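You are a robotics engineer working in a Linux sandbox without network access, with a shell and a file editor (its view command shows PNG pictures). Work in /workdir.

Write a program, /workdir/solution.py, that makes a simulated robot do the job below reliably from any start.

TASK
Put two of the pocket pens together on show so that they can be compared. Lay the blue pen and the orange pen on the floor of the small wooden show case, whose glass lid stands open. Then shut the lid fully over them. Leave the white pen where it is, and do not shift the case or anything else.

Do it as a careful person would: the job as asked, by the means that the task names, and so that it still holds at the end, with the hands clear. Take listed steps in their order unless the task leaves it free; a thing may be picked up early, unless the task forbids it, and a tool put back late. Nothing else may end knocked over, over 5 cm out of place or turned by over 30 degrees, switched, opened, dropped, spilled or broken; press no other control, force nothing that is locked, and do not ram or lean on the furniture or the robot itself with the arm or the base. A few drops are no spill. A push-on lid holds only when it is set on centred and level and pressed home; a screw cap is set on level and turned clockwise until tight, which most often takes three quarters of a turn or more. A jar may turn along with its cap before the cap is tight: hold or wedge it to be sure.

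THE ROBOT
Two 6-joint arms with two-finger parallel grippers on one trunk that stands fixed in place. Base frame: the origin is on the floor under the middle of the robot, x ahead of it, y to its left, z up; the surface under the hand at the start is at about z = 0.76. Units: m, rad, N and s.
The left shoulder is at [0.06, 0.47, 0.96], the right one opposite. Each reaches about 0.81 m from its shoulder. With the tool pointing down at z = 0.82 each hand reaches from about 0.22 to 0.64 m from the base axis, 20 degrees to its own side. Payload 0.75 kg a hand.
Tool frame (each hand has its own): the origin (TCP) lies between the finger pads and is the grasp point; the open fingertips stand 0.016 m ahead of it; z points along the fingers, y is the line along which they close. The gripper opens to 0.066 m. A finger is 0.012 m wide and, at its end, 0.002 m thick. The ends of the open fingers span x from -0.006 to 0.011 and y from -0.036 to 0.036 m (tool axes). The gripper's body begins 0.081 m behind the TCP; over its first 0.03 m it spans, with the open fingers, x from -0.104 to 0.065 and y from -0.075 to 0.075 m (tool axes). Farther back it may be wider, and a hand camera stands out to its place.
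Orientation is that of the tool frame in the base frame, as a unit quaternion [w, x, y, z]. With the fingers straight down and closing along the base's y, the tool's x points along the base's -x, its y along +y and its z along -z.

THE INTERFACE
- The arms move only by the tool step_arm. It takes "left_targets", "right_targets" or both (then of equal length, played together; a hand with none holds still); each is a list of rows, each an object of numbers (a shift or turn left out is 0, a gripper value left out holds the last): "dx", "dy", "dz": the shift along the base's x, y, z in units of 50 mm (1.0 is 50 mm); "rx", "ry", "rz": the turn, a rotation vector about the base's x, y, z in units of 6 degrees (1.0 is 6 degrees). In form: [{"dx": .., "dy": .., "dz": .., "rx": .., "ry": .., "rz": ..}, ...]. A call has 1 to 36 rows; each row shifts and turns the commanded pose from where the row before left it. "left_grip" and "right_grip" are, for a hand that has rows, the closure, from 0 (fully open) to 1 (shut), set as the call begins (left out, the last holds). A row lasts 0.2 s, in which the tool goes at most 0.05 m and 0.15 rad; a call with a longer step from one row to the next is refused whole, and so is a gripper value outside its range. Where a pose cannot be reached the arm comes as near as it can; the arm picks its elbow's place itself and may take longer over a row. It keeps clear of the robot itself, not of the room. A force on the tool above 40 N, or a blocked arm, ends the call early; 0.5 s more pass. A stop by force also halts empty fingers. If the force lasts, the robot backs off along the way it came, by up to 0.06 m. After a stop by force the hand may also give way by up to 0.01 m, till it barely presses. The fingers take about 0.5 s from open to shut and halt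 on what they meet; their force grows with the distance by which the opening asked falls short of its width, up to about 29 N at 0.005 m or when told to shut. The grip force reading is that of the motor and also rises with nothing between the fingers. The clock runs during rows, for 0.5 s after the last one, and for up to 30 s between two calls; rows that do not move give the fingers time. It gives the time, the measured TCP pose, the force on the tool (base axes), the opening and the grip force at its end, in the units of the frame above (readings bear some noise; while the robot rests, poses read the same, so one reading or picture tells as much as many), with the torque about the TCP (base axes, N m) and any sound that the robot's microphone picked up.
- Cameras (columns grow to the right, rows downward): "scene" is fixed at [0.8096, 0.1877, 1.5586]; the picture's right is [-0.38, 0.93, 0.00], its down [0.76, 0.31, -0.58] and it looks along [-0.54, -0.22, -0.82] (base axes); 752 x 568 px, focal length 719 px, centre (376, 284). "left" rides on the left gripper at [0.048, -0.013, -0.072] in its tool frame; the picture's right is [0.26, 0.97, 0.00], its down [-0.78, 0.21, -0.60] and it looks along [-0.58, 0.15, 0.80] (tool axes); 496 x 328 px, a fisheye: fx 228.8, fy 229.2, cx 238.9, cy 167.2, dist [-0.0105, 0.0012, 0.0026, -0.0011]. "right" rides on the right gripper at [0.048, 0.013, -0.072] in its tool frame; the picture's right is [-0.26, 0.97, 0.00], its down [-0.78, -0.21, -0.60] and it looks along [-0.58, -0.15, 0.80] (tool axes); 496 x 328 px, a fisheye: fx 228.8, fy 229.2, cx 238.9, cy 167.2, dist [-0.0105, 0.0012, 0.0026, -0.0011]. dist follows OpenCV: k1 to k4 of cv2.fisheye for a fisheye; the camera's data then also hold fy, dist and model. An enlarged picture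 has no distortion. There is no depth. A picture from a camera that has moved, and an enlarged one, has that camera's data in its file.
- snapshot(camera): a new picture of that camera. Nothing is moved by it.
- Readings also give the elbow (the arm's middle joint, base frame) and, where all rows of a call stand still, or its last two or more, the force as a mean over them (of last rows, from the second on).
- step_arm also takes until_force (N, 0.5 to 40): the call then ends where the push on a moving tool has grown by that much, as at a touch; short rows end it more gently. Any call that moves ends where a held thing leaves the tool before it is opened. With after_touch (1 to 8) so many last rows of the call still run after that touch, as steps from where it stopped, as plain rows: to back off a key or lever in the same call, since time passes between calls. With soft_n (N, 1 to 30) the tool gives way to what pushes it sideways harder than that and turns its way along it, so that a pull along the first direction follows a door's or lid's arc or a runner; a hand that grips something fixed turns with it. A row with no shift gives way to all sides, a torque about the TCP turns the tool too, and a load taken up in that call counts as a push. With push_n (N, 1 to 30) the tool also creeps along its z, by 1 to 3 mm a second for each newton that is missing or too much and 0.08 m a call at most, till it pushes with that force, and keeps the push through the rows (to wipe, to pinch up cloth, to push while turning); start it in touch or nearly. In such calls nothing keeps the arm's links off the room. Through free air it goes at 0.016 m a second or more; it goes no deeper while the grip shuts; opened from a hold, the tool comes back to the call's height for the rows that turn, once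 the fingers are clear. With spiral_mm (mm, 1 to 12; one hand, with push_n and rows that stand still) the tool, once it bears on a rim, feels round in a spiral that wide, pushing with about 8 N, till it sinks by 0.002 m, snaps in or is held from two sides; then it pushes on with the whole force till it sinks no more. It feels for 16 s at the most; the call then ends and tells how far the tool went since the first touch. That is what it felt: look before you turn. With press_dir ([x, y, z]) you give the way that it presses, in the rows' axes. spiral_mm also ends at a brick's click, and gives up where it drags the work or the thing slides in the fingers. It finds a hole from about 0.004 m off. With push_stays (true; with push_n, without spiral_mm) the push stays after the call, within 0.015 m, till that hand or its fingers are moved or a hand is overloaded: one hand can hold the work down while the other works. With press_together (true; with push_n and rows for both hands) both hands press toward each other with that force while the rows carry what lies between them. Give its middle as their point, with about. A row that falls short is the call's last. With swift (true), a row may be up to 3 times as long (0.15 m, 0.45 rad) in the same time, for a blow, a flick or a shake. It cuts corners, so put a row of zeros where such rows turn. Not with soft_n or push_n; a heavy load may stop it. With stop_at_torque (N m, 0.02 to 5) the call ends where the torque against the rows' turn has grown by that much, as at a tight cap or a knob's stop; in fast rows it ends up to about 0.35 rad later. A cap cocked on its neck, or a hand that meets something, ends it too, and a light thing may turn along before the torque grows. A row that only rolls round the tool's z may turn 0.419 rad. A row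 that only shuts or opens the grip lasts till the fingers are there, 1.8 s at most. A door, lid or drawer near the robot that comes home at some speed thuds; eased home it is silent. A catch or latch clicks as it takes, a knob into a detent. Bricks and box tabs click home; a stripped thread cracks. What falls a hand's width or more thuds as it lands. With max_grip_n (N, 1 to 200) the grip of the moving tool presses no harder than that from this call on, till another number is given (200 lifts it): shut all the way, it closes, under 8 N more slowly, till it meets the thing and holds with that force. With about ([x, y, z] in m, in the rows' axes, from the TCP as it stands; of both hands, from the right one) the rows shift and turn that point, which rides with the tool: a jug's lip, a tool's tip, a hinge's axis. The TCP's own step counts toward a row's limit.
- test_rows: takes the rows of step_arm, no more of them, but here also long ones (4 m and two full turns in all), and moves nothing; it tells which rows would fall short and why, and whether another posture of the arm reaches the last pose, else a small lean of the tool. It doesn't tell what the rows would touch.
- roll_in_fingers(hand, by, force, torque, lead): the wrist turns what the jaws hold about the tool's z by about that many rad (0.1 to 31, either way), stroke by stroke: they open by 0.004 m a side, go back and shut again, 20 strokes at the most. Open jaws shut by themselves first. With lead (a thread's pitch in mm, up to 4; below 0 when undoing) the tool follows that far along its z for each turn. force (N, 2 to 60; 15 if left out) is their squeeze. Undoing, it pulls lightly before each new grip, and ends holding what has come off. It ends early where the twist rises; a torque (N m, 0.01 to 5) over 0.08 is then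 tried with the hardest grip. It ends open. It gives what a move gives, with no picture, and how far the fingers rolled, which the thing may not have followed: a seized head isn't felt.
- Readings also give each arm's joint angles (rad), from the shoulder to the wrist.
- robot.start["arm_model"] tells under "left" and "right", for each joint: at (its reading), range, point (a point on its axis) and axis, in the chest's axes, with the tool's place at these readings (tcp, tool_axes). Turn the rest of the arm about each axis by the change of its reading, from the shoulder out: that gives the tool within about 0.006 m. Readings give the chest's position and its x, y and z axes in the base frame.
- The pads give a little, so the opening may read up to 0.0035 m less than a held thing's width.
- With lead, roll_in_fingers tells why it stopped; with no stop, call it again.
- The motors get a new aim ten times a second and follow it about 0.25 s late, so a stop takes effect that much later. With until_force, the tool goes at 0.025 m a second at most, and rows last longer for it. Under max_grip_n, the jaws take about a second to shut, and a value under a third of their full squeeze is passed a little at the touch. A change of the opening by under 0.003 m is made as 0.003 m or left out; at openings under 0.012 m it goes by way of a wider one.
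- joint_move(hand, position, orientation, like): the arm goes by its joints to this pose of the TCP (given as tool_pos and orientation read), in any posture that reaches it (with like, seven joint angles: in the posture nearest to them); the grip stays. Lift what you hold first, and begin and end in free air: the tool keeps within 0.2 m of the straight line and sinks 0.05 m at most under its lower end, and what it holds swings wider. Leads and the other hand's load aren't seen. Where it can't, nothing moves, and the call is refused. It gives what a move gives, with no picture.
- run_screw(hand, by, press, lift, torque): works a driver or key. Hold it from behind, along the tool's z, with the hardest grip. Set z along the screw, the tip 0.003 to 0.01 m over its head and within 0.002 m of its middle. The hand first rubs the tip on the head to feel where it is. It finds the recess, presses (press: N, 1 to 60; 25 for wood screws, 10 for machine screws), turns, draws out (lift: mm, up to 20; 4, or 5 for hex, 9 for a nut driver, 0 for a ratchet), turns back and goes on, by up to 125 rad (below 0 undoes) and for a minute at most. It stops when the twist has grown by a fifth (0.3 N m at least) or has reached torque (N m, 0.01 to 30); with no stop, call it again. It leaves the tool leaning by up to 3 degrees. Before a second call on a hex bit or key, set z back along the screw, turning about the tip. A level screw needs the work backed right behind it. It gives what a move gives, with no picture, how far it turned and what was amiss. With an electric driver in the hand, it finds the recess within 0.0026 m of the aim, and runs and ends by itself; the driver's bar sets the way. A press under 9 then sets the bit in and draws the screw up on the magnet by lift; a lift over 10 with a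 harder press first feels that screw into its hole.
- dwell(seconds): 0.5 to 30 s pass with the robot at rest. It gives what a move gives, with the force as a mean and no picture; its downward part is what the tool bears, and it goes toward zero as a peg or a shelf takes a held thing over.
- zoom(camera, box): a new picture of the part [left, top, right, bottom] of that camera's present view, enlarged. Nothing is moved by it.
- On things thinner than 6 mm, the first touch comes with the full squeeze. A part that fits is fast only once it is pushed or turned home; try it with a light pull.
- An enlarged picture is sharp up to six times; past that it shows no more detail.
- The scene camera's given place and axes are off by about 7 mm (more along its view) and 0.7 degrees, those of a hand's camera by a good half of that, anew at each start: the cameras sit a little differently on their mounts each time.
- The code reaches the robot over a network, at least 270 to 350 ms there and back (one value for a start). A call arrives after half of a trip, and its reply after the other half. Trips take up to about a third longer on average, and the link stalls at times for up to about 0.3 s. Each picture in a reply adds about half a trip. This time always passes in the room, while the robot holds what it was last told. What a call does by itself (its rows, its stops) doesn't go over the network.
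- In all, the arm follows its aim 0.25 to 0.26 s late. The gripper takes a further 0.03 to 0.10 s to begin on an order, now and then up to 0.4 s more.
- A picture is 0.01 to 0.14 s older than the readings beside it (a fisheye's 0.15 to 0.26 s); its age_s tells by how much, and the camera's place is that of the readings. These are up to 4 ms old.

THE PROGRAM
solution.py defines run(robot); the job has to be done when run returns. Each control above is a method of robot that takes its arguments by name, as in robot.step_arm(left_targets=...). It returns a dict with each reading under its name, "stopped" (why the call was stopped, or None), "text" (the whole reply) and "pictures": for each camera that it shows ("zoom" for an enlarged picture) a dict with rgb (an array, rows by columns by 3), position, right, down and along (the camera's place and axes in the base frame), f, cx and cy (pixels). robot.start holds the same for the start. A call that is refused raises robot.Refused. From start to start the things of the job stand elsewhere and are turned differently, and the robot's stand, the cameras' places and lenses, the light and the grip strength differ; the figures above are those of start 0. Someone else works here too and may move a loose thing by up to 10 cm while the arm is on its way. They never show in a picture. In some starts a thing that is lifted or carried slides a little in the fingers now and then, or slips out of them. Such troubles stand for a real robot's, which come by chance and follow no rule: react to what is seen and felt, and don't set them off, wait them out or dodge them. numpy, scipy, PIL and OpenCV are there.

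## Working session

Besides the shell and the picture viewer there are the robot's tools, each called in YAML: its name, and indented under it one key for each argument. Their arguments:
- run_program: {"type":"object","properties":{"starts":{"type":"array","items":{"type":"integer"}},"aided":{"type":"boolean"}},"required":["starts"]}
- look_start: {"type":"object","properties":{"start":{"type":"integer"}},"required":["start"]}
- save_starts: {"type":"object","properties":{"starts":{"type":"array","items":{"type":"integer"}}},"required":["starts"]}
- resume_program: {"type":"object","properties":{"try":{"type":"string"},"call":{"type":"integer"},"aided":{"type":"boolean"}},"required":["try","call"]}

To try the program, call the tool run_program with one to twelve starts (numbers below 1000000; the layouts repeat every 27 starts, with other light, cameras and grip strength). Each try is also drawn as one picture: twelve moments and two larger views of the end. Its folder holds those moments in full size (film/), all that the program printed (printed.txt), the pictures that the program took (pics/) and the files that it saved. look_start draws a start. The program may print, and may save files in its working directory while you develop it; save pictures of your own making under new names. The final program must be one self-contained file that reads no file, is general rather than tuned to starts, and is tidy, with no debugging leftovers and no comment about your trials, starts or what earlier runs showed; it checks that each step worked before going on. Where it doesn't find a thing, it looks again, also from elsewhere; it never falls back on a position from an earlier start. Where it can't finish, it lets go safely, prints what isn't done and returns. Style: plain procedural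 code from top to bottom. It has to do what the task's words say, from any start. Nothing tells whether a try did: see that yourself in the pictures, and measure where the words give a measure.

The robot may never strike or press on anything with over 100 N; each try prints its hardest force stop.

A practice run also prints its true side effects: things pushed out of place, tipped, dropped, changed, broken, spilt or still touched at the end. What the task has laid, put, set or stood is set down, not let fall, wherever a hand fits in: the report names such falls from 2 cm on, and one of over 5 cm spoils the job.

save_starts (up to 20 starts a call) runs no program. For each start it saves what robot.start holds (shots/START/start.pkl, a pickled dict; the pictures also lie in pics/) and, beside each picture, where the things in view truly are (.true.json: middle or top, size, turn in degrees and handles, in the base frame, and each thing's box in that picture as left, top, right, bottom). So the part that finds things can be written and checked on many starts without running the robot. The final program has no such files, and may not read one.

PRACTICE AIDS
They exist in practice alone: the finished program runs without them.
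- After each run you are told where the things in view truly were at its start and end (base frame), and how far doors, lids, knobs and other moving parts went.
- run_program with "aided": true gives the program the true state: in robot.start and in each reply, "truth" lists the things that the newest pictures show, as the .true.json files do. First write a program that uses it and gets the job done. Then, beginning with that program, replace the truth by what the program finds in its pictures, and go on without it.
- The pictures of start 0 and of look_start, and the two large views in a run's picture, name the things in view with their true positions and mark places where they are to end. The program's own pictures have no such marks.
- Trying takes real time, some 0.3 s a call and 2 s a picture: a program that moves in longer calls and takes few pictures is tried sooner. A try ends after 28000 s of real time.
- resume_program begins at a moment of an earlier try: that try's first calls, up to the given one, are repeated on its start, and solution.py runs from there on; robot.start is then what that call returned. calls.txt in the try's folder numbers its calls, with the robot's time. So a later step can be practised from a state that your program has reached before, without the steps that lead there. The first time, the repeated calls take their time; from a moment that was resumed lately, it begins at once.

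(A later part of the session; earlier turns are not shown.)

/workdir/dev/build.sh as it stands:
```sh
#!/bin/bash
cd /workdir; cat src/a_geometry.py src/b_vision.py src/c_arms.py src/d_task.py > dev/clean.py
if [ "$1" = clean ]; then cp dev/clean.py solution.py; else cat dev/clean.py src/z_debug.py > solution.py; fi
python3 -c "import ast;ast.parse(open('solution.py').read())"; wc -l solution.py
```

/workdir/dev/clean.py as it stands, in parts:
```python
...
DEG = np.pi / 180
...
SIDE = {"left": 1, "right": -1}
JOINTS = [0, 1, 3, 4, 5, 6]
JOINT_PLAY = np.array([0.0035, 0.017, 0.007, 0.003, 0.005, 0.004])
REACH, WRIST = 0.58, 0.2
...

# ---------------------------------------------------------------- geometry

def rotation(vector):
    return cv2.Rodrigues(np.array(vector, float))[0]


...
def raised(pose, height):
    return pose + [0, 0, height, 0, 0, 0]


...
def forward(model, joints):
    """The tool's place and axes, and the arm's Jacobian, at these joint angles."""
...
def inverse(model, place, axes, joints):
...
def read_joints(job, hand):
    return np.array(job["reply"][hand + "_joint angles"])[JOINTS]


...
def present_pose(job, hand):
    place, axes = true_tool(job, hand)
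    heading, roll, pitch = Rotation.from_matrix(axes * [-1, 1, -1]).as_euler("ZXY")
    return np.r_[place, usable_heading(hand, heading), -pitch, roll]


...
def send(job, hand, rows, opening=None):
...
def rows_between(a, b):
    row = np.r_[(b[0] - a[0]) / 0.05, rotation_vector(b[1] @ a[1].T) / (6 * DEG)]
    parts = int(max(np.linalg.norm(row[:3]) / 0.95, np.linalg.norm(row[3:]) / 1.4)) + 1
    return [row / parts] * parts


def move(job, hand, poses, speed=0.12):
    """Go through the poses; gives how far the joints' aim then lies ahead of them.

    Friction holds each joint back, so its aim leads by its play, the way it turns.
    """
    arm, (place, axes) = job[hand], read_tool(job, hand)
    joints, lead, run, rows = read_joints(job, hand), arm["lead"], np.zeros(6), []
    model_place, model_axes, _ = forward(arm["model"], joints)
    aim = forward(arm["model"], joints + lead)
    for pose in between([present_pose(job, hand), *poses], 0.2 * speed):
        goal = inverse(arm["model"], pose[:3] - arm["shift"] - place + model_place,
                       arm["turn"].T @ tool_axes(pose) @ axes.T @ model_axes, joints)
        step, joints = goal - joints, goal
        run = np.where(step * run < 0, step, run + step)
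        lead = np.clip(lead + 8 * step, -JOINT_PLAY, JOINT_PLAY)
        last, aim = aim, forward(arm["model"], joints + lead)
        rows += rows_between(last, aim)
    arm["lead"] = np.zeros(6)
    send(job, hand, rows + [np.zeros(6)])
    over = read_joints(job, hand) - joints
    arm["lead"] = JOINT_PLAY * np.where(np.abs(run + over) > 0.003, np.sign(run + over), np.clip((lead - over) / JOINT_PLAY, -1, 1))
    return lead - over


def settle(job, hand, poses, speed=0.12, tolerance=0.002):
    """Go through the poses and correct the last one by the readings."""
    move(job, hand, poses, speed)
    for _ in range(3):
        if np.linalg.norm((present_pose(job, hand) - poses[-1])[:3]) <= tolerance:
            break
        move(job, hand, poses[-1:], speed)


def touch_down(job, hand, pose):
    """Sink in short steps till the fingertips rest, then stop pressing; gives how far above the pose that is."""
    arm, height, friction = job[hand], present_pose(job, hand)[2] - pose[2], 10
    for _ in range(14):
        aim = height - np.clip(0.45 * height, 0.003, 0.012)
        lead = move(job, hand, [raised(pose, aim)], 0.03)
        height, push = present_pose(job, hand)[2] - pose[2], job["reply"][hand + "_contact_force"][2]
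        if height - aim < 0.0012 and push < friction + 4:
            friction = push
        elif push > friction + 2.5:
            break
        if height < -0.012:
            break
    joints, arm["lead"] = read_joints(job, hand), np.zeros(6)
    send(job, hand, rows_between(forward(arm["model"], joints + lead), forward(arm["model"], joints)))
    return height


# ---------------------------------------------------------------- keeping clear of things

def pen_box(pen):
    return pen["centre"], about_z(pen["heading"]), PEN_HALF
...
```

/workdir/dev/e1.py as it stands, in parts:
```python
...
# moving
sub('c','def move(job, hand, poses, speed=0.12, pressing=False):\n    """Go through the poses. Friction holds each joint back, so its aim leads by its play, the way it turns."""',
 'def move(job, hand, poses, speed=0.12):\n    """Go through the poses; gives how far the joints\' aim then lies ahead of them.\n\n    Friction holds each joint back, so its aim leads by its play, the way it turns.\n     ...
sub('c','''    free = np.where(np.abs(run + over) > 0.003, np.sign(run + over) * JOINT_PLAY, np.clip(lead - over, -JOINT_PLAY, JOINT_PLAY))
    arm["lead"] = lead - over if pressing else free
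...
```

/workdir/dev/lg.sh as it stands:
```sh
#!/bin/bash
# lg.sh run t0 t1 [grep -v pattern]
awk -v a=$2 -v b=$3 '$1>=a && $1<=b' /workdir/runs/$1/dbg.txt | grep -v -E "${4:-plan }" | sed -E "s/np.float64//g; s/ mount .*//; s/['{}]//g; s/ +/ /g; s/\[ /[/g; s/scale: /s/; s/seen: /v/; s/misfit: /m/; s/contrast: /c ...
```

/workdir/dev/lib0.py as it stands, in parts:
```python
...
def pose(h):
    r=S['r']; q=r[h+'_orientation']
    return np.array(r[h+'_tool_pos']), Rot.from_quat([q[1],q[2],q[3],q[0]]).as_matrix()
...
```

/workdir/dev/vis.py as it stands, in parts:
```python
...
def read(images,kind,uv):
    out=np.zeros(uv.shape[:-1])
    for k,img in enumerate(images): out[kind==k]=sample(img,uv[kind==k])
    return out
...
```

```bash
cd /workdir && cat > dev/t13.py <<'EOF'
import pickle,sys,numpy as np
exec(open('dev/clean.py').read())
np.set_printoptions(precision=1,suppress=True,linewidth=200)
def tool(r,h):
    w,x,y,z=r[h+'_orientation']; return np.array(r[h+'_tool_pos']),Rotation.from_quat([x,y,z,w]).as_matrix()
def load(run):
    st,calls=pickle.load(open(f'runs/{run}/calls.pkl','rb')); out={}
    for h in SIDE:
        model=dict(st['arm_model'][h],chest=np.array(st['chest position'])); P,A=tool(st,h); q0=np.array(st[h+'_joint angles'])[JOINTS]; D=[]
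        for n,k,r in calls:
            if n!='step_arm' or h+'_targets' not in k: continue
            for row in k[h+'_targets']:
                P=P+0.05*np.array([row['dx'],row['dy'],row['dz']]); A=rotation(6*DEG*np.array([row['rx'],row['ry'],row['rz']]))@A
            q=np.array(r[h+'_joint angles'])[JOINTS]; p,a=tool(r,h); mp,ma,J=forward(model,q)
            lead=inverse(model,P-p+mp,A@a.T@ma,q)-q
            tau=J.T@np.r_[r[h+'_contact_force'],r[h+'_wrist_torque']]
            D.append(dict(t=r['t'],q=q,dq=q-q0,lead=lead,tau=tau,p=p,merr=p-mp,reach=np.linalg.norm((p-model['point'][1]-model['chest'])[:2]),J=J,F=r[h+'_contact_force'],dP=P-p)); q0=q
        out[h]=D
    return out
if __name__=='__main__':
  for run in sys.argv[1:]:
    for h,D in load(run).items():
        L=np.array([d['lead'] for d in D]); T=np.array([d['tau'] for d in D]); M=np.array([d['merr'] for d in D])
        print(run,h,'model err range',M.min(0)*1000,M.max(0)*1000)
        for j in range(6):
            c=np.polyfit(T[:,j],L[:,j],1); res=L[:,j]-np.polyval(c,T[:,j])
            print('   j',j,'K',round(-1/c[0],1),'off',round(c[1]*1000,1),'res',round(res.std()*1000,1),'lead range',np.percentile(L[:,j],[5,25,75,95])*1000,'tau',np.round(np.percentile(T[:,j],[5,95]),2))
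EOF
python3 dev/t13.py 009_start7 009_start23
```

```text
009_start7 left model err range [-0.9 -0.3 -0.9] [0.6 0.8 0.8]
   j 0 K 662.8 off 7.3 res 3.2 lead range [ 2.7  4.7  9.2 13.3] tau [-1.6  1.2]
   j 1 K 240.5 off -4.7 res 15.5 lead range [-45.4  -9.7   9.8  21.7] tau [-4.4  4. ]
   j 2 K 532.4 off -2.4 res 12.4 lead range [-24.7 -13.4  10.2  16.1] tau [-4.9  5.8]
   j 3 K 340.0 off -22.3 res 9.8 lead range [-37.8 -27.7 -15.6  -5.6] tau [-0.2  0.3]
   j 4 K -1728.6 off -9.4 res 21.6 lead range [-33.8 -29.6  15.7  21. ] tau [-3.5  4.1]
   j 5 K -64.0 off 21.9 res 11.2 lead range [ 5.2 14.8 27.9 43.1] tau [-0.1  0.1]
009_start7 right model err range [-0.6 -0.6 -0.7] [0.9 0.8 0.9]
   j 0 K 667.0 off 6.8 res 2.9 lead range [ 2.1  4.6  9.6 11.5] tau [-1.5  1.1]
   j 1 K 208.2 off -10.8 res 19.9 lead range [-48.7 -33.9   9.6  16.7] tau [-3.2  4.1]
   j 2 K 487.0 off 0.2 res 10.4 lead range [-20.4  -9.4  11.3  20.5] tau [-5.5  5.7]
   j 3 K 31.4 off -51.7 res 77.8 lead range [-202.1  -49.9   -8.    -2.8] tau [-0.5  0.2]
   j 4 K -1126.0 off -23.1 res 16.7 lead range [-45.4 -37.6 -11.9   5.5] tau [-4.3  3.8]
   j 5 K -1.2 off 51.8 res 71.1 lead range [  0.4   6.9  52.9 206.9] tau [-0.1  0.1]
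009_start23 left model err range [-0.4 -0.8 -0.8] [0.5 0.3 0.6]
   j 0 K 212.3 off 6.5 res 3.3 lead range [ 1.7  3.5  9.7 13.3] tau [-0.8  0.6]
   j 1 K 198.1 off -2.6 res 16.0 lead range [-36.6 -16.1  10.5  18. ] tau [-2.7  3.2]
   j 2 K 446.9 off 2.0 res 11.1 lead range [-22.2 -11.1   9.9  19.4] tau [-5.2  5.4]
   j 3 K -1549.8 off -16.4 res 9.5 lead range [-30.8 -24.9  -8.8  -1.9] tau [-0.3  0.2]
   j 4 K 43219.0 off -25.1 res 16.0 lead range [-48.4 -42.1 -13.7  -1.6] tau [-3.4  3.7]
   j 5 K 137.2 off 15.5 res 8.6 lead range [ 1.5  9.9 22.6 28.4] tau [-0.1  0.1]
009_start23 right model err range [-0.7 -0.8 -0.6] [0.5 0.3 0.8]
   j 0 K 706.2 off 9.3 res 2.4 lead range [ 4.9  8.1 10.7 13.7] tau [-1.3  1.1]
   j 1 K 204.3 off -1.7 res 15.5 lead range [-35.1  -8.2  18.6  23.1] tau [-3.5  4.2]
   j 2 K 756.0 off -2.8 res 10.4 lead range [-21.2 -11.3   7.2  17.5] tau [-5.1  5.3]
   j 3 K -47.1 off -35.1 res 20.7 lead range [-64.2 -57.7 -15.1  -7.5] tau [-0.3  0.2]
   j 4 K 1376.6 off -22.1 res 16.5 lead range [-48.4 -41.1  -8.3   0.2] tau [-3.3  3.6]
   j 5 K -8.3 off 38.4 res 21.1 lead range [ 9.5 17.5 60.1 68.8] tau [-0.1  0.1]
```

```bash
cd /workdir && cat > dev/t14.py <<'EOF'
import sys; sys.path.insert(0,'dev')
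from t13 import *
D=load(sys.argv[1])[sys.argv[2]]
for d in D: print(f"{d['t']:5.1f} r{d['reach']:.2f} z{d['p'][2]:.3f} dq",np.round(d['dq']*1000).astype(int),'lead',np.round(d['lead']*1000).astype(int),'F',np.round(d['F']).astype(int),'q4',round(d['q'][4],2))
EOF
python3 dev/t14.py 009_start7 left | sed -E 's/ +/ /g'
```

```text
 2.7 r0.28 z1.024 dq [-524 -445 542 10 -119 -522] lead [ 3 -11 13 -7 -10 2] F [12 -6 5] q4 1.42
 13.6 r0.59 z0.861 dq [ 512 1068 -982 -24 -295 -1068] lead [ 11 2 -9 -22 -12 10] F [-17 20 0] q4 1.13
 14.8 r0.60 z0.873 dq [ 3 2 -35 -14 5 0] lead [ 12 -47 14 -27 -30 28] F [-2 5 -7] q4 1.13
 19.6 r0.45 z0.848 dq [ -91 -513 1112 -738 -760 1763] lead [ 5 -15 1 -40 6 50] F [ 9 -11 -6] q4 0.37
 20.8 r0.45 z0.835 dq [-26 15 28 9 -70 -21] lead [ 9 22 -11 -25 18 35] F [ 1 -3 4] q4 0.3
 23.3 r0.45 z0.833 dq [ 0 4 1 13 0 -14] lead [ 9 18 -13 -36 16 45] F [-3 3 3] q4 0.3
 25.4 r0.51 z0.800 dq [ -40 222 -254 102 -7 -161] lead [ 5 13 -22 -28 21 27] F [-10 10 3] q4 0.3
 27.4 r0.51 z0.790 dq [ -3 19 14 -81 -30 81] lead [ 3 14 -11 -10 18 13] F [ 2 -3 5] q4 0.27
 28.8 r0.51 z0.784 dq [-4 14 -4 0 -3 -2] lead [ 5 15 -24 -24 14 32] F [-9 7 6] q4 0.26
 30.0 r0.51 z0.781 dq [ 7 8 0 -52 -9 61] lead [ 6 16 -17 -3 13 6] F [-1 0 6] q4 0.26
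 31.2 r0.51 z0.780 dq [ -7 2 2 38 -9 -37] lead [ 2 22 -14 -23 19 20] F [-2 0 4] q4 0.25
 32.4 r0.51 z0.780 dq [ 7 2 -2 -43 11 32] lead [ 4 28 -24 -15 21 18] F [-9 8 12] q4 0.26
 33.6 r0.51 z0.780 dq [ 2 0 -2 -7 5 3] lead [ 3 4 -14 -22 16 23] F [ 1 -2 0] q4 0.26
 35.0 r0.51 z0.780 dq [ 0 0 2 -12 0 6] lead [ 3 4 -15 -3 18 10] F [ 2 -2 0] q4 0.26
 36.9 r0.51 z0.814 dq [ 0 -86 0 192 71 -199] lead [ 4 -16 -29 -9 24 13] F [ 2 -2 -9] q4 0.33
 38.1 r0.51 z0.818 dq [ 0 -3 -9 19 13 -16] lead [ 7 -18 -26 -23 13 21] F [-1 1 -8] q4 0.35
 42.6 r0.63 z0.810 dq [ 66 398 -754 1030 425 -1861] lead [ 8 1 -6 -18 -21 14] F [-17 16 3] q4 0.77
 43.8 r0.63 z0.809 dq [ 11 -9 21 -41 -31 32] lead [ 9 -45 15 -24 -32 21] F [ 19 -18 -7] q4 0.74
 45.0 r0.63 z0.814 dq [ 1 -12 7 0 0 2] lead [ 8 -47 19 -12 -37 4] F [ 19 -18 -6] q4 0.74
 47.1 r0.63 z0.807 dq [ 0 3 23 34 -33 -42] lead [ 8 1 5 -27 -31 23] F [ 2 -1 4] q4 0.71
 48.5 r0.63 z0.795 dq [ 0 32 -21 -13 -4 10] lead [ 7 0 -8 -34 -29 33] F [-15 15 4] q4 0.7
 49.7 r0.63 z0.790 dq [ 0 10 -2 2 -12 0] lead [ 7 0 -3 -24 -25 22] F [-8 7 4] q4 0.69
 50.9 r0.63 z0.786 dq [0 6 0 4 0 0] lead [ 8 -2 8 -20 -27 17] F [-3 3 4] q4 0.69
 52.1 r0.63 z0.784 dq [0 3 0 1 0 0] lead [ 8 -1 10 -15 -34 6] F [-1 1 5] q4 0.69
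 53.3 r0.63 z0.782 dq [ -3 5 2 16 -14 -28] lead [ 5 0 12 -24 -32 20] F [ 4 -5 4] q4 0.68
 54.5 r0.63 z0.782 dq [ 2 0 2 -2 -2 2] lead [ 15 3 11 -41 -27 42] F [ 9 -7 6] q4 0.68
 55.7 r0.63 z0.782 dq [ 3 0 -5 -21 4 30] lead [ 14 7 3 -27 -23 23] F [-10 12 6] q4 0.68
 56.9 r0.63 z0.782 dq [ -2 0 3 14 -4 -18] lead [ 7 11 18 -22 -31 16] F [ 4 -4 8] q4 0.68
 58.1 r0.63 z0.782 dq [ 0 0 -2 2 9 -2] lead [ 10 -10 11 -25 -34 20] F [-2 3 1] q4 0.68
 60.4 r0.63 z0.783 dq [ 0 0 0 4 -5 -5] lead [ 11 -9 10 -32 -30 27] F [ 5 -4 0] q4 0.68
 62.5 r0.62 z0.818 dq [-10 -99 63 -21 59 18] lead [ 6 -38 3 -33 -21 35] F [ 13 -14 -7] q4 0.74
 64.1 r0.61 z0.878 dq [ 91 -5 -269 -484 410 377] lead [ 13 -3 7 -34 -24 30] F [-17 21 -3] q4 1.15
 65.5 r0.61 z0.878 dq [ 3 1 -1 -7 2 8] lead [ 11 -3 7 -28 -22 22] F [ 2 -2 4] q4 1.15
 71.7 r0.29 z1.033 dq [ -476 -1080 1026 14 276 1103] lead [ 5 -2 10 -7 -5 17] F [12 -7 4] q4 1.43
```

```bash
cd /workdir && cat > dev/t15.py <<'EOF'
import sys; sys.path.insert(0,'dev')
from t13 import *
R={j:[] for j in range(6)}
for run in sys.argv[1:]:
  for h,D in load(run).items():
    for j in range(6):
        last=None
        for d in D:
            if abs(d['dq'][j])<0.005 or abs(d['dq'][j])>0.3 or (d['p'][2]<0.7835): 
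                if abs(d['dq'][j])>0.3: last=None
                continue
            if last is not None and last['dq'][j]*d['dq'][j]<0 and np.linalg.norm(last['p']-d['p'])<0.05 and np.abs(last['q']-d['q']).max()<0.25:
                R[j].append((abs(d['J'][2,j]),(d['lead'][j]-last['lead'][j])*np.sign(d['dq'][j])/2*1000,run[-2:]+h[0],abs(d['q'][4])))
            last=d
for j in range(6):
    a=np.array([(r[0],r[1]) for r in R[j]]); 
    c=np.polyfit(a[:,0],a[:,1],1) if a[:,0].std()>0.01 else None
    print(j,len(a),'median',np.median(a[:,1]).round(1),np.percentile(a[:,1],[15,85]),'fit',c,'res',None if c is None else (a[:,1]-np.polyval(c,a[:,0])).std().round(1))
    if j in(1,2): print('   ',' '.join(f'{r[0]:.2f}:{r[1]:.0f}({r[2]})' for r in sorted(R[j])))
EOF
python3 dev/t15.py 009_start{7,13,23}
```

```text
0 17 median 2.4 [1.3 3. ] fit None res None
1 18 median 22.0 [19.  23.9] fit [10. 16.] res 3.7
    0.41:22(23l) 0.45:20(13r) 0.50:24(23r) 0.50:20(23l) 0.50:24(23l) 0.50:21(23l) 0.51:16(t7l) 0.52:26(t7r) 0.52:21(t7r) 0.55:21(13l) 0.55:22(23r) 0.56:11(23r) 0.58:23(13r) 0.61:23(t7r) 0.62:18(t7l) 0.63:23(t7l) 0.63:29(13l) 0.66:23(t7r)
2 33 median 5.1 [2.7 7.8] fit [-2.9  6.2] res 2.7
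    0.22:4(23l) 0.22:9(23l) 0.26:7(13r) 0.26:1(t7r) 0.26:5(t7r) 0.26:4(t7r) 0.26:7(23r) 0.27:6(23l) 0.27:3(t7r) 0.27:3(23r) 0.27:5(13r) 0.27:4(t7r) 0.27:12(23l) 0.30:6(t7l) 0.31:8(t7l) 0.32:5(23r) 0.32:6(13l) 0.32:-0(13l) 0.33:9(23r) 0.34:10(13r) 0.34:8(13r) 0.35:3(13r) 0.35:5(t7r) 0.35:5(t7l) 0.35:2(t7r) 0.36:7(t7l) 0.36:2(13l) 0.36:6(13l) 0.36:5(13l) 0.36:4(13l) 0.36:5(13l) 0.36:1(13l) 0.42:8(t7r)
3 40 median 0.2 [-3.5  3.5] fit [52.2 -1.2] res 3.2
4 32 median 2.1 [-1.5  3.8] fit [-15.8   2.3] res 3.6
5 34 median 1.0 [-2.4  4.1] fit None res None
```

```bash
cd /workdir && python3 - <<'EOF'
import sys; sys.path.insert(0,'dev'); from ed import *
sub('g','[0.0035, 0.017, 0.007, 0.003, 0.005, 0.004]','[0.0025, 0.0215, 0.005, 0.001, 0.002, 0.001]')
rep('c','def move(','    arm, (place','''def move(job, hand, poses, speed=0.12, pressing=False):
    """Go through the poses. Friction holds each joint back, so its aim leads by its play, the way it turns."""
''')
sub('c','''        lead = np.clip(lead + 8 * step, -JOINT_PLAY, JOINT_PLAY)
''','''        limit = np.maximum(JOINT_PLAY, lead * np.sign(step))
        lead = np.clip(lead + 8 * step, -limit, limit)
''')
rep('c','    arm["lead"] = JOINT_PLAY * np.where','def settle','''    turning = np.where(np.abs(run + over) > 0.003, np.sign(run + over), np.clip((lead - over) / JOINT_PLAY, -1, 1))
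    arm["lead"] = lead - over if pressing else turning * JOINT_PLAY


''')
rep('c','def touch_down','# ------','''def touch_down(job, hand, pose):
    """Sink in short steps till the fingertips rest, then stop pressing; gives how far above the pose that is."""
    arm, here, friction = job[hand], present_pose(job, hand), 10
    for _ in range(14):
        height = here[2] - pose[2]
        step = np.clip(0.45 * height, 0.003, 0.012)
        aim = raised(pose, height - step) if height > 0.008 else raised(here, -step)
        move(job, hand, [aim], 0.03, pressing=True)
        here, push = present_pose(job, hand), job["reply"][hand + "_contact_force"][2]
        if here[2] - aim[2] < 0.0012 and push < friction + 4:
            friction = push
        elif push > friction + 2.5:
            break
        if here[2] < pose[2] - 0.012:
            break
    joints, lead, arm["lead"] = read_joints(job, hand), arm["lead"], np.zeros(6)
    send(job, hand, rows_between(forward(arm["model"], joints + lead), forward(arm["model"], joints)))
    return here[2] - pose[2]


''')
EOF
dev/build.sh; cat > dev/sm.py <<'EOF'
"""summary of runs: case shifts, pens, retries, move errors"""
import pickle,sys,re,numpy as np,glob
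for run in sorted(sum([glob.glob('runs/'+a+'*') for a in sys.argv[1:]],[])):
    L=open(run+'/dbg.txt').read().split('\n'); out=[]
    st,calls=pickle.load(open(run+'/calls.pkl','rb')); c0=last=None
    for n,k,r in calls:
        t={t['name']:t for t in r.get('truth') or []}.get('show case')
        if not t: continue
        c=np.r_[np.array(t['centre'][:2])*1000,t['yaw']]
        if c0 is None: c0=last=c
        if np.abs(c-last).max()>1.1: out.append(f"case@{r['t']:.0f}s {np.round(c-c0).astype(int)}"); last=c
    E=np.array([[float(x) for x in re.search(r'err \[(.*?)\]',l).group(1).split()] for l in L if ' move ' in l])
    lifts=[re.search(r'err \[(.*?)\]',l).group(1).split() for i,l in enumerate(L) if ' move ' in l and i>0 and ' hold ' in L[i-1] and 'op 0.02' in l]
    print(run[5:],f"t{calls[-1][2]['t']:.0f} n{len(calls)}",'err50/90',np.percentile(np.linalg.norm(E,axis=1),[50,90]).round(1),'touch',[l.split()[-1] for l in L if ' touch ' in l],'lift',lifts,*out)
    for l in L:
        if ('PRINT' in l and 'Both pens' not in l) or 'STOPPED' in l: print('     ',l[:200])
EOF
python3 dev/sm.py 009
```

```text
1082 solution.py
009_start13 t153 n90 err50/90 [ 2.8 10.7] touch ['2.6', '1.0', '1.0', '0.8'] lift [['-1.6', '2.1', '-13.2'], ['-4.1', '-3.5', '-14.8']] case@58s [-2  1  0]
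009_start23 t159 n90 err50/90 [2.9 8.6] touch ['3.3', '2.3', '2.8', '1.7'] lift [['-0.6', '2.', '-8.5'], ['-3.8', '-1.3', '-12.1']]
009_start7 t163 n97 err50/90 [3.  9.1] touch ['4.5', '0.1', '3.0', '0.3'] lift [['-4.1', '3.3', '-12.2'], ['-2.6', '-1.7', '-11.2']]
```

run_program:
  starts: [7,13,22,24,0,11]
  aided: true

```text
start 7: the program ran to its end; ended at 155 s after 92 calls; force stops 0; side effects: none; picture: runs/010_start7/film.png
truly, at the start (base frame, m): blue slider pen middle [0.485, 0.169, 0.765], turned 156.0 degrees; show case floor top [0.48, -0.024, 0.766], turned -90.0 degrees; orange slider pen middle [0.512, -0.212, 0.765], turned 120.0 degrees; show case lid middle [0.551, -0.024, 0.843], turned to 100.0 degrees (shut 0.0, open 100.0); blue pen thumb slider middle [0.475, 0.173, 0.772], slid to 0.0 (shut 0.0, open 0.008); white slider pen middle [0.478, 0.216, 0.765], turned 0.0 degrees; white pen thumb slider middle [0.488, 0.216, 0.772], slid to 0.0 (shut 0.0, open 0.008); show case middle [0.48, -0.024, 0.773], turned -90.0 degrees; orange pen thumb slider middle [0.507, -0.203, 0.772], slid to 0.0 (shut 0.0, open 0.008); tare key middle [0.676, 0.216, 0.777], slid to -0.0 (shut 0.0, open 0.002)
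truly, at the end (base frame, m): blue slider pen middle [0.475, -0.038, 0.771], turned 89.0 degrees; show case floor top [0.481, -0.026, 0.766], turned -89.0 degrees; orange slider pen middle [0.505, -0.023, 0.771], turned 92.0 degrees; show case lid middle [0.48, -0.026, 0.79], turned to -0.0 degrees (shut 0.0, open 100.0); white slider pen middle [0.478, 0.216, 0.765], turned 0.0 degrees; white pen thumb slider middle [0.488, 0.216, 0.772], slid to 0.0 (shut 0.0, open 0.008); scale power key middle [0.68, 0.284, 0.777], slid to -0.0 (shut 0.0, open 0.002); blue pen thumb slider middle [0.475, -0.027, 0.778], slid to 0.0 (shut 0.0, open 0.008)
truly, parts that move: show case lid turns from 0 (shut) to 100 (open) degrees: 100 at the start, -0 to 100 on the way, -0 at the end; blue pen thumb slider slides from 0 (shut) to 8 (open) mm: 0 at the start, 0 to 0 on the way, 0 at the end; white pen thumb slider slides from 0 (shut) to 8 (open) mm: 0 at the start, 0 to 0 on the way, 0 at the end; orange pen thumb slider slides from 0 (shut) to 8 (open) mm: 0 at the start, 0 to 0 on the way, 0 at the end; tare key slides from 0 (shut) to 2 (open) mm: -0 at the start, -0 to -0 on the way, -0 at the end; scale power key slides from 0 (shut) to 2 (open) mm: -0 at the start, -0 to -0 on the way, -0 at the end; lifting lever turns from 0 (shut) to 38 (open) degrees: -0 at the start, -0 to -0 on the way, -0 at the end; gauge zero key slides from 0 (shut) to 2 (open) mm: -0 at the start, -0 to -0 on the way, -0 at the end
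Both pens lie in the case and its lid is shut.

start 13: the program ran to its end; ended at 153 s after 90 calls; force stops 0; side effects: none; picture: runs/010_start13/film.png
truly, at the start (base frame, m): blue slider pen middle [0.512, 0.129, 0.765], turned -44.0 degrees; show case floor top [0.48, -0.048, 0.766], turned -90.0 degrees; orange slider pen middle [0.42, -0.185, 0.765], turned -125.0 degrees; show case lid middle [0.551, -0.048, 0.843], turned to 100.0 degrees (shut 0.0, open 100.0); orange pen thumb slider middle [0.414, -0.194, 0.772], slid to 0.0 (shut 0.0, open 0.008); show case middle [0.48, -0.048, 0.773], turned -90.0 degrees; blue pen thumb slider middle [0.519, 0.122, 0.772], slid to 0.0 (shut 0.0, open 0.008); white slider pen middle [0.478, 0.192, 0.765], turned 0.0 degrees; white pen thumb slider middle [0.488, 0.192, 0.772], slid to 0.0 (shut 0.0, open 0.008); tare key middle [0.676, 0.216, 0.777], slid to -0.0 (shut 0.0, open 0.002)
truly, at the end (base frame, m): blue slider pen middle [0.456, -0.052, 0.771], turned -92.0 degrees; show case floor top [0.479, -0.048, 0.766], turned -90.0 degrees; orange slider pen middle [0.497, -0.046, 0.771], turned -89.0 degrees; show case lid middle [0.478, -0.048, 0.79], turned to -0.0 degrees (shut 0.0, open 100.0); white slider pen middle [0.478, 0.192, 0.765], turned 0.0 degrees; white pen thumb slider middle [0.488, 0.192, 0.772], slid to 0.0 (shut 0.0, open 0.008); blue pen thumb slider middle [0.456, -0.062, 0.778], slid to 0.0 (shut 0.0, open 0.008); orange pen thumb slider middle [0.497, -0.056, 0.778], slid to 0.0 (shut 0.0, open 0.008); show case middle [0.479, -0.048, 0.773], turned -90.0 degrees; scale power key middle [0.68, 0.284, 0.777], slid to -0.0 (shut 0.0, open 0.002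)
truly, parts that move: show case lid turns from 0 (shut) to 100 (open) degrees: 100 at the start, -0 to 100 on the way, -0 at the end; orange pen thumb slider slides from 0 (shut) to 8 (open) mm: 0 at the start, 0 to 0 on the way, 0 at the end; blue pen thumb slider slides from 0 (shut) to 8 (open) mm: 0 at the start, 0 to 0 on the way, 0 at the end; white pen thumb slider slides from 0 (shut) to 8 (open) mm: 0 at the start, 0 to 0 on the way, 0 at the end; tare key slides from 0 (shut) to 2 (open) mm: -0 at the start, -0 to -0 on the way, -0 at the end; scale power key slides from 0 (shut) to 2 (open) mm: -0 at the start, -0 to -0 on the way, -0 at the end; gauge plunger slides from 0 (shut) to 30 (open) mm: -0 at the start, -0 to -0 on the way, -0 at the end; lifting lever turns from 0 (shut) to 38 (open) degrees: -0 at the start, -0 to -0 on the way, -0 at the end
Both pens lie in the case and its lid is shut.

start 22: the program ran to its end; ended at 316 s after 166 calls; force stops 0; side effects: none; picture: runs/010_start22/film.png
truly, at the start (base frame, m): blue slider pen middle [0.455, 0.195, 0.765], turned 68.0 degrees; show case floor top [0.48, 0.032, 0.766], turned -90.0 degrees; orange slider pen middle [0.407, -0.199, 0.765], turned 148.0 degrees; show case lid middle [0.551, 0.032, 0.843], turned to 100.0 degrees (shut 0.0, open 100.0); orange pen thumb slider middle [0.398, -0.194, 0.772], slid to 0.0 (shut 0.0, open 0.008); blue pen thumb slider middle [0.459, 0.205, 0.772], slid to 0.0 (shut 0.0, open 0.008); show case middle [0.48, 0.032, 0.773], turned -90.0 degrees; white slider pen middle [0.478, 0.272, 0.765], turned 0.0 degrees; white pen thumb slider middle [0.488, 0.272, 0.772], slid to 0.0 (shut 0.0, open 0.008)
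truly, at the end (base frame, m): blue slider pen middle [0.463, 0.035, 0.771], turned 91.0 degrees; show case floor top [0.478, 0.03, 0.766], turned -91.0 degrees; orange slider pen middle [0.511, 0.031, 0.772], turned 96.0 degrees; show case lid middle [0.478, 0.03, 0.79], turned to -0.0 degrees (shut 0.0, open 100.0); white slider pen middle [0.478, 0.272, 0.765], turned 0.0 degrees; white pen thumb slider middle [0.488, 0.272, 0.772], slid to 0.0 (shut 0.0, open 0.008); blue pen thumb slider middle [0.463, 0.045, 0.778], slid to 0.0 (shut 0.0, open 0.008); show case middle [0.478, 0.03, 0.773], turned -91.0 degrees
truly, parts that move: show case lid turns from 0 (shut) to 100 (open) degrees: 100 at the start, -0 to 100 on the way, -0 at the end; orange pen thumb slider slides from 0 (shut) to 8 (open) mm: 0 at the start, 0 to 0 on the way, 0 at the end; blue pen thumb slider slides from 0 (shut) to 8 (open) mm: 0 at the start, 0 to 0 on the way, 0 at the end; white pen thumb slider slides from 0 (shut) to 8 (open) mm: 0 at the start, 0 to 0 on the way, 0 at the end; scale power key slides from 0 (shut) to 2 (open) mm: -0 at the start, -0 to -0 on the way, -0 at the end; tare key slides from 0 (shut) to 2 (open) mm: -0 at the start, -0 to -0 on the way, -0 at the end; lifting lever turns from 0 (shut) to 38 (open) degrees: -0 at the start, -0 to -0 on the way, -0 at the end
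Trying again: there is no clear way for the right hand
Trying again: the right arm was stopped: stopped in row 8 (right hand): the held thing left the tool; the commanded pose is now the measured one
Trying again: the orange pen has moved
Both pens lie in the case and its lid is shut.

start 24: the program ran to its end; ended at 419 s after 248 calls; force stops 0; side effects: case was pushed out of place; picture: runs/010_start24/film.png
truly, at the start (base frame, m): blue slider pen middle [0.452, 0.137, 0.765], turned 91.0 degrees; show case floor top [0.33, 0.032, 0.766], turned -90.0 degrees; orange slider pen middle [0.372, -0.103, 0.765], turned 27.0 degrees; show case lid middle [0.401, 0.032, 0.843], turned to 100.0 degrees (shut 0.0, open 100.0); show case middle [0.33, 0.032, 0.773], turned -90.0 degrees; blue pen thumb slider middle [0.452, 0.147, 0.772], slid to 0.0 (shut 0.0, open 0.008); white pen thumb slider middle [0.338, 0.272, 0.772], slid to 0.0 (shut 0.0, open 0.008); white slider pen middle [0.328, 0.272, 0.765], turned 0.0 degrees; orange pen thumb slider middle [0.381, -0.098, 0.772], slid to 0.0 (shut 0.0, open 0.008); tare key middle [0.526, 0.266, 0.777], slid to -0.0 (shut 0.0, open 0.002); scale power key middle [0.53, 0.334, 0.777], slid to -0.0 (shut 0.0, open 0.002); pocket scale middle [0.572, 0.298, 0.769], turned -93.0 degrees; check weight middle [0.595, 0.39, 0.772], turned -90.0 degrees
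truly, at the end (base frame, m): blue slider pen middle [0.242, 0.142, 0.771], turned 111.0 degrees; show case floor top [0.256, 0.153, 0.766], turned -70.0 degrees; orange slider pen middle [0.356, 0.033, 0.765], turned 90.0 degrees; show case lid middle [0.321, 0.177, 0.843], turned to 98.8 degrees (shut 0.0, open 100.0); white pen thumb slider middle [0.338, 0.272, 0.772], slid to 0.0 (shut 0.0, open 0.008); white slider pen middle [0.328, 0.272, 0.765], turned 0.0 degrees; scale power key middle [0.53, 0.334, 0.777], slid to -0.0 (shut 0.0, open 0.002); tare key middle [0.526, 0.266, 0.777], slid to -0.0 (shut 0.0, open 0.002); blue pen thumb slider middle [0.238, 0.151, 0.778], slid to 0.0 (shut 0.0, open 0.008); capsule cap middle [0.52, -0.547, 0.802], turned -90.0 degrees; steel carabiner middle [0.519, -0.479, 0.767], turned -82.0 degrees; show case middle [0.256, 0.153, 0.773], turned -70.0 degrees; pill capsule middle [0.52, -0.547, 0.782], turned -90.0 degrees; pocket scale middle [0.572, 0.298, 0.769], turned -93.0 degrees; felt tray middle [0.565, -0.532, 0.768], turned -90.0 degrees; orange pen thumb slider middle [0.356, 0.043, 0.772], slid to 0.0 (shut 0.0, open 0.008)
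truly, parts that move: show case lid turns from 0 (shut) to 100 (open) degrees: 100 at the start, 98.7 to 100 on the way, 98.8 at the end; blue pen thumb slider slides from 0 (shut) to 8 (open) mm: 0 at the start, 0 to 0 on the way, 0 at the end; white pen thumb slider slides from 0 (shut) to 8 (open) mm: 0 at the start, 0 to 0 on the way, 0 at the end; orange pen thumb slider slides from 0 (shut) to 8 (open) mm: 0 at the start, 0 to 0 on the way, 0 at the end; tare key slides from 0 (shut) to 2 (open) mm: -0 at the start, -0 to -0 on the way, -0 at the end; scale power key slides from 0 (shut) to 2 (open) mm: -0 at the start, -0 to -0 on the way, -0 at the end; contact arm turns from 0 (shut) to 78 (open) degrees: -0 at the start, -0 to -0 on the way, -0 at the end; carabiner gate turns from 0 (shut) to 32 (open) degrees: -0 at the start, -0 to -0 on the way, -0 at the end
Trying again: the orange pen has moved
Trying again: the orange pen has moved
Trying again: the orange pen has moved
Trying again: the orange pen has moved
Trying again: the orange pen has moved
Trying again: the orange pen has moved
Trying again: the orange pen has moved
Trying again: the orange pen has moved
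Trying again: the open case is not where it was
Not done: the orange pen is not on the case's floor; the lid is not shut

start 0: the program ran to its end; ended at 153 s after 88 calls; force stops 0; side effects: none; picture: runs/010_start0/film.png
truly, at the start (base frame, m): blue slider pen middle [0.48, 0.213, 0.765], turned 6.0 degrees; show case floor top [0.43, -0.06, 0.766], turned -90.0 degrees; orange slider pen middle [0.464, -0.201, 0.765], turned 125.0 degrees; show case lid middle [0.501, -0.06, 0.843], turned to 100.0 degrees (shut 0.0, open 100.0); orange pen thumb slider middle [0.458, -0.192, 0.772], slid to 0.0 (shut 0.0, open 0.008); show case middle [0.43, -0.06, 0.773], turned -90.0 degrees; white slider pen middle [0.428, 0.18, 0.765], turned 0.0 degrees; white pen thumb slider middle [0.438, 0.18, 0.772], slid to 0.0 (shut 0.0, open 0.008); carabiner gate middle [0.606, -0.38, 0.767], turned to -0.0 degrees (shut 0.0, open 32.0); steel carabiner middle [0.619, -0.379, 0.767], turned -82.0 degrees; blue pen thumb slider middle [0.49, 0.214, 0.772], slid to 0.0 (shut 0.0, open 0.008); capsule cap middle [0.62, -0.447, 0.802], turned -90.0 degrees; pill capsule middle [0.62, -0.447, 0.782], turned -90.0 degrees; felt tray middle [0.665, -0.432, 0.768], turned -90.0 degrees
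truly, at the end (base frame, m): blue slider pen middle [0.41, -0.065, 0.771], turned -90.0 degrees; show case floor top [0.43, -0.06, 0.766], turned -90.0 degrees; orange slider pen middle [0.446, -0.066, 0.771], turned 90.0 degrees; show case lid middle [0.429, -0.06, 0.79], turned to -0.0 degrees (shut 0.0, open 100.0); white pen thumb slider middle [0.438, 0.18, 0.772], slid to 0.0 (shut 0.0, open 0.008); white slider pen middle [0.428, 0.18, 0.765], turned 0.0 degrees; capsule cap middle [0.62, -0.447, 0.802], turned -90.0 degrees; carabiner gate middle [0.606, -0.38, 0.767], turned to -0.0 degrees (shut 0.0, open 32.0); pill capsule middle [0.62, -0.447, 0.782], turned -90.0 degrees; steel carabiner middle [0.619, -0.379, 0.767], turned -82.0 degrees; blue pen thumb slider middle [0.41, -0.075, 0.778], slid to 0.0 (shut 0.0, open 0.008); yellow fob light middle [0.617, -0.489, 0.768], turned -29.0 degrees; show case middle [0.43, -0.06, 0.773], turned -90.0 degrees; orange pen thumb slider middle [0.446, -0.055, 0.778], slid to 0.0 (shut 0.0, open 0.008); felt tray middle [0.665, -0.432, 0.768], turned -90.0 degrees
truly, parts that move: show case lid turns from 0 (shut) to 100 (open) degrees: 100 at the start, -0 to 100 on the way, -0 at the end; orange pen thumb slider slides from 0 (shut) to 8 (open) mm: 0 at the start, 0 to 0 on the way, 0 at the end; white pen thumb slider slides from 0 (shut) to 8 (open) mm: 0 at the start, 0 to 0 on the way, 0 at the end; carabiner gate turns from 0 (shut) to 32 (open) degrees: -0 at the start, -0 to -0 on the way, -0 at the end; blue pen thumb slider slides from 0 (shut) to 8 (open) mm: 0 at the start, 0 to 0 on the way, 0 at the end; lifting lever turns from 0 (shut) to 38 (open) degrees: -0 at the start, -0 to -0 on the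 way, -0 at the end
Both pens lie in the case and its lid is shut.

start 11: the program ran to its end; ended at 164 s after 94 calls; force stops 0; side effects: none; picture: runs/010_start11/film.png
truly, at the start (base frame, m): blue slider pen middle [0.483, 0.212, 0.765], turned 79.0 degrees; show case floor top [0.43, 0.066, 0.766], turned -90.0 degrees; orange slider pen middle [0.406, -0.14, 0.765], turned -101.0 degrees; show case lid middle [0.501, 0.066, 0.843], turned to 100.0 degrees (shut 0.0, open 100.0); orange pen thumb slider middle [0.404, -0.15, 0.772], slid to 0.0 (shut 0.0, open 0.008); show case middle [0.43, 0.066, 0.773], turned -90.0 degrees; white pen thumb slider middle [0.438, 0.306, 0.772], slid to 0.0 (shut 0.0, open 0.008); white slider pen middle [0.428, 0.306, 0.765], turned 0.0 degrees; blue pen thumb slider middle [0.485, 0.222, 0.772], slid to 0.0 (shut 0.0, open 0.008)
truly, at the end (base frame, m): blue slider pen middle [0.41, 0.069, 0.771], turned 90.0 degrees; show case floor top [0.43, 0.066, 0.766], turned -90.0 degrees; orange slider pen middle [0.452, 0.068, 0.771], turned -90.0 degrees; show case lid middle [0.429, 0.066, 0.79], turned to -0.0 degrees (shut 0.0, open 100.0); white pen thumb slider middle [0.438, 0.306, 0.772], slid to 0.0 (shut 0.0, open 0.008); white slider pen middle [0.428, 0.306, 0.765], turned 0.0 degrees; capsule cap middle [0.62, -0.447, 0.802], turned -90.0 degrees; blue pen thumb slider middle [0.41, 0.08, 0.778], slid to 0.0 (shut 0.0, open 0.008); pill capsule middle [0.62, -0.447, 0.782], turned -90.0 degrees; steel carabiner middle [0.619, -0.379, 0.767], turned -82.0 degrees; show case middle [0.43, 0.066, 0.773], turned -90.0 degrees; orange pen thumb slider middle [0.452, 0.058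, 0.778], slid to 0.0 (shut 0.0, open 0.008); yellow fob light middle [0.617, -0.489, 0.768], turned -29.0 degrees; pocket scale middle [0.672, 0.398, 0.769], turned -93.0 degrees; felt tray middle [0.665, -0.432, 0.768], turned -90.0 degrees
truly, parts that move: show case lid turns from 0 (shut) to 100 (open) degrees: 100 at the start, -0 to 100 on the way, -0 at the end; orange pen thumb slider slides from 0 (shut) to 8 (open) mm: 0 at the start, 0 to 0 on the way, 0 at the end; white pen thumb slider slides from 0 (shut) to 8 (open) mm: 0 at the start, 0 to 0 on the way, 0 at the end; blue pen thumb slider slides from 0 (shut) to 8 (open) mm: 0 at the start, 0 to 0 on the way, 0 at the end; contact arm turns from 0 (shut) to 78 (open) degrees: -0 at the start, -0 to -0 on the way, -0 at the end; lifting lever turns from 0 (shut) to 38 (open) degrees: -0 at the start, -0 to -0 on the way, -0 at the end
Both pens lie in the case and its lid is shut.
```

```bash
cd /workdir && python3 dev/sm.py 010 | cut -c1-260; dev/lg.sh 010_start24 60 125 "view|white"
```

```text
010_start0 t152 n88 err50/90 [ 2.2 10.4] touch ['1.0', '0.2', '7.9', '2.5'] lift [['1.4', '0.3', '1.3'], ['-1.1', '0.6', '0.6']]
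010_start11 t164 n94 err50/90 [ 2.6 10.3] touch ['-0.8', '-0.9', '2.7', '0.8'] lift [['0.7', '0.6', '1.9'], ['-0.9', '2.5', '1.3']]
010_start13 t153 n90 err50/90 [2.9 8.8] touch ['2.8', '1.4', '1.8', '1.3'] lift [['-0.4', '-2.1', '0.'], ['-0.7', '1.', '-0.9']]
010_start22 t316 n166 err50/90 [2.3 8.1] touch ['6.6', '3.8', '-3.1', '4.1', '-3.1', '-5.7', '6.1'] lift [['0.5', '-1.3', '0.5'], ['-0.1', '-0.3', '0.5']] case@270s [-1 -2 -1]
        92.7 PRINT Trying again: there is no clear way for the right hand
       150.6 STOPPED stopped in row 8 (right hand): the held thing left the tool; the commanded pose is now the measured one
       154.5 PRINT Trying again: the right arm was stopped: stopped in row 8 (right hand): the held thing left the tool; the commanded pose is now the measured one
       187.3 PRINT Trying again: the orange pen has moved
010_start24 t418 n248 err50/90 [3.1 8.9] touch ['-0.8', '3.2', '1.4', '-4.9'] lift [['0.5', '-1.', '-1.'], ['-1.1', '1.7', '0.']] case@384s [-72 119  20] case@387s [-74 121  20]
       101.7 PRINT Trying again: the orange pen has moved
       136.9 PRINT Trying again: the orange pen has moved
       170.5 PRINT Trying again: the orange pen has moved
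       210.5 PRINT Trying again: the orange pen has moved
       243.6 PRINT Trying again: the orange pen has moved
       275.4 PRINT Trying again: the orange pen has moved
       307.7 PRINT Trying again: the orange pen has moved
       339.9 PRINT Trying again: the orange pen has moved
       413.2 PRINT Trying again: the open case is not where it was
       418.5 PRINT Not done: the orange pen is not on the case's floor; the lid is not shut
010_start7 t154 n92 err50/90 [3.  6.4] touch ['3.7', '0.1', '3.4', '1.1'] lift [['1.8', '-2.5', '3.3'], ['0.', '1.6', '-3.2']] case@60s [ 1 -2  1]
 60.1 move l 1 [296.8 50. 835.9] [-90. 5.4 -0.4] err [0.5 -1. -1. ] [-0. -0.1 -0.2] F [0.6, -2.3, -9.4] op 0.0212 
 61.8 move l 1 [290.4 81.9 875. ] [-90.2 10. 10. ] err [1.4 -1. 3.5] [-0. 0.3 0.3] F [9.0, -15.2, -4.0] op 0.0212 
 63.4 calibrate True [-12. 15.8 2.6] [-2.4 4. 6.8]
 63.4 find blue [-17. -6.5 11.1] 91 s1.02, v1.0, m0.06, c0.17 true [-17. -6. 11. 91. 0.]
 63.4 find orange [37.1 -124.7 11.1] 27 s0.96, v1.0, m0.14, c0.17 true [42. -135. 5. 27. 0.]
 63.4 plan left orange -97.0 [27.8 22. -20. ] 0.025
 63.4 plan right orange 17.0 [27.8 15. 0. ] 0.01
 70.6 move l 2 [320. 370. 1020.] [0. 0. 0.] err [2.7 -2.3 7.7] [-0.1 0.5 1.1] F [11.5, -7.7, 1.0] op 0.0659 
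 75.1 move r 1 [290.1 1.9 875. ] [89.8 10. -10. ] err [1.1 -2.8 -15.9] [0.3 -1.9 0.9] F [-7.6, -14.1, 0.7] op 0.0661 
 76.4 move r 1 [290.1 1.9 875. ] [89.8 10. -10. ] err [0.9 1.7 3.9] [-0.1 0.5 -0.1] F [8.9, 16.0, -2.0] op 0.0661 
 76.4 calibrate True [-14. 7.5 1.5] [-0.3 0.6 -0.7]
 76.4 find blue [-16.9 -4.5 11.1] 90 s1.02, v1.0, m0.04, c0.16 true [-17. -6. 11. 91. 0.]
 76.4 find orange None
 76.4 plan left orange -97.3 [27.8 22. -20. ] 0.025
 76.4 plan right orange 17.0 [27.8 15. 0. ] 0.01
 76.4 plan right orange 17.0 [27.8 15. 0. ] 0.01
 82.1 move r 1 [314.4 -124. 845.5] [27.8 15. 0. ] err [-1.4 0.1 3.9] [-0.3 0.4 -1. ] F [8.6, 12.6, -3.7] op 0.0661 
 82.1 find orange [42.5 -135.6 5.5] 27 s0.98, v1.0, m0.14, c0.19 true [42. -135. 5. 27. 0.]
 82.1 plan right orange 14.8 [26.8 22. 0. ] 0.01
 84.9 move r 1 [303.3 -121.4 843. ] [26.8 22. 0. ] err [-0.6 -0.6 0. ] [-0.2 -0. -0.3] F [7.4, 11.7, -4.9] op 0.0661 
 84.9 find orange [35.8 -139.9 5.5] 27 s0.88, v1.0, m0.23, c0.14 true [42. -135. 5. 27. 0.]
 84.9 plan right orange 14.8 [26.8 5. 0. ] 0.01
 88.0 move r 1 [331.1 -110.2 846.8] [26.8 5. 0. ] err [-2.2 -0.4 -5.7] [0.3 -0.4 0. ] F [-9.9, -11.1, 2.0] op 0.0661 
 88.0 find orange [41.7 -136.6 5.5] 26 s0.96, v1.0, m0.14, c0.23 true [42. -135. 5. 27. 0.]
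 88.0 plan right orange 15.4 [26.5 22. 0. ] 0.01
 91.4 move r 2 [303.5 -122. 843. ] [26.5 22. 0. ] err [3.4 0.9 5.7] [-0. 0.5 -0. ] F [8.3, 12.1, -3.8] op 0.0661 
 91.4 find orange [41.7 -136.5 5.5] 27 s0.98, v1.0, m0.17, c0.17 true [42. -135. 5. 27. 0.]
 95.9 move r 1 [348.6 -99.3 804.1] [26.8 22. 0. ] err [-1.9 -3.2 -6.9] [-0.1 -0.5 -0.3] F [-6.8, -9.2, 5.4] op 0.0301 
 97.2 move r 1 [348.6 -99.3 804.1] [26.8 22. 0. ] err [1.6 2.6 4.9] [0. 0.2 0.1] F [-1.0, -1.0, -9.0] op 0.0301 
 98.5 move r 1 [348.6 -99.3 804.1] [26.8 22. 0. ] err [-0.9 -1.5 -2.8] [0. -0.4 -0.3] F [-0.4, 1.4, 4.6] op 0.0301 
 99.7 move r 1 [348.6 -99.3 804.1] [26.8 22. 0. ] err [0.8 1.3 1.3] [0. 0.2 0.2] F [-0.4, -0.6, -9.0] op 0.0301 
 99.7 find orange [33.2 -140.8 5.5] 26 s0.78, v1.0, m0.16, c0.23 true [42. -135. 5. 27. 0.]
 101.7 move r 1 [337.7 -104.4 804.1] [26.4 22. 0. ] err [0. -1. 0.6] [-0.4 -0.1 -0. ] F [8.7, 10.7, -5.2] op 0.0301 
 101.7 find orange [-1.9 -158.4 5.5] 207 s0.76, v0.8, m0.29, c0.16 true [42. -135. 5. 27. 0.]
 101.7 PRINT Trying again: the orange pen has moved
 104.4 move r 1 [331. -108.7 853.2] [25.9 21.9 -0. ] err [0.9 1. 0.9] [0.1 0.1 0.1] F [1.8, 1.0, -8.1] op 0.0301 
 104.4 plan left orange -20.8 [-153.3 5. 20. ] -0.005
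 104.4 plan right orange 17.0 [26.7 15. 0. ] 0.01
 108.5 move r 1 [290.1 1.9 875. ] [89.8 10. -10. ] err [-0.4 -0.9 -9.2] [0.1 -0.5 1.3] F [-7.7, -16.3, -0.6] op 0.0301 
 110.4 calibrate True [-14.6 7.8 1.2] [-0.3 0.2 -0.9]
 110.4 find blue [-17. -5. 11.1] 90 s1.0, v1.0, m0.04, c0.17 true [-17. -6. 11. 91. 0.]
 110.4 find orange None
 110.4 plan left orange -20.8 [-153.3 5. 20. ] -0.005
 110.4 plan right orange 17.0 [26.7 15. 0. ] 0.01
 110.4 plan right orange 17.0 [26.7 15. 0. ] 0.01
 116.0 move r 1 [265.6 -140.8 845.5] [26.7 15. 0. ] err [1.7 2.3 10.8] [0.1 0.6 -1.5] F [5.9, 11.5, -4.7] op 0.0661 
 117.2 move r 1 [265.6 -140.8 845.5] [26.7 15. 0. ] err [-0.9 -1.8 -4.4] [-0.2 -0.4 -0.3] F [-0.4, 2.4, 5.1] op 0.0661 
 117.2 find orange [33.1 -140.7 5.5] 207 s0.98, v1.0, m0.2, c0.11 true [42. -135. 5. 27. 0.]
 117.2 plan right orange 15.5 [26.7 22. 0. ] 0.01
 120.2 move r 1 [294.7 -126.2 843. ] [26.7 22. 0. ] err [-0.9 0. -1.1] [0.3 -0.1 0.1] F [-5.0, -7.3, 4.4] op 0.0661 
 120.2 find orange [41.4 -136.4 5.5] 26 s0.98, v1.0, m0.23, c0.13 true [42. -135. 5. 27. 0.]
 120.2 plan right orange 15.5 [26.2 22. 0. ] 0.01
```

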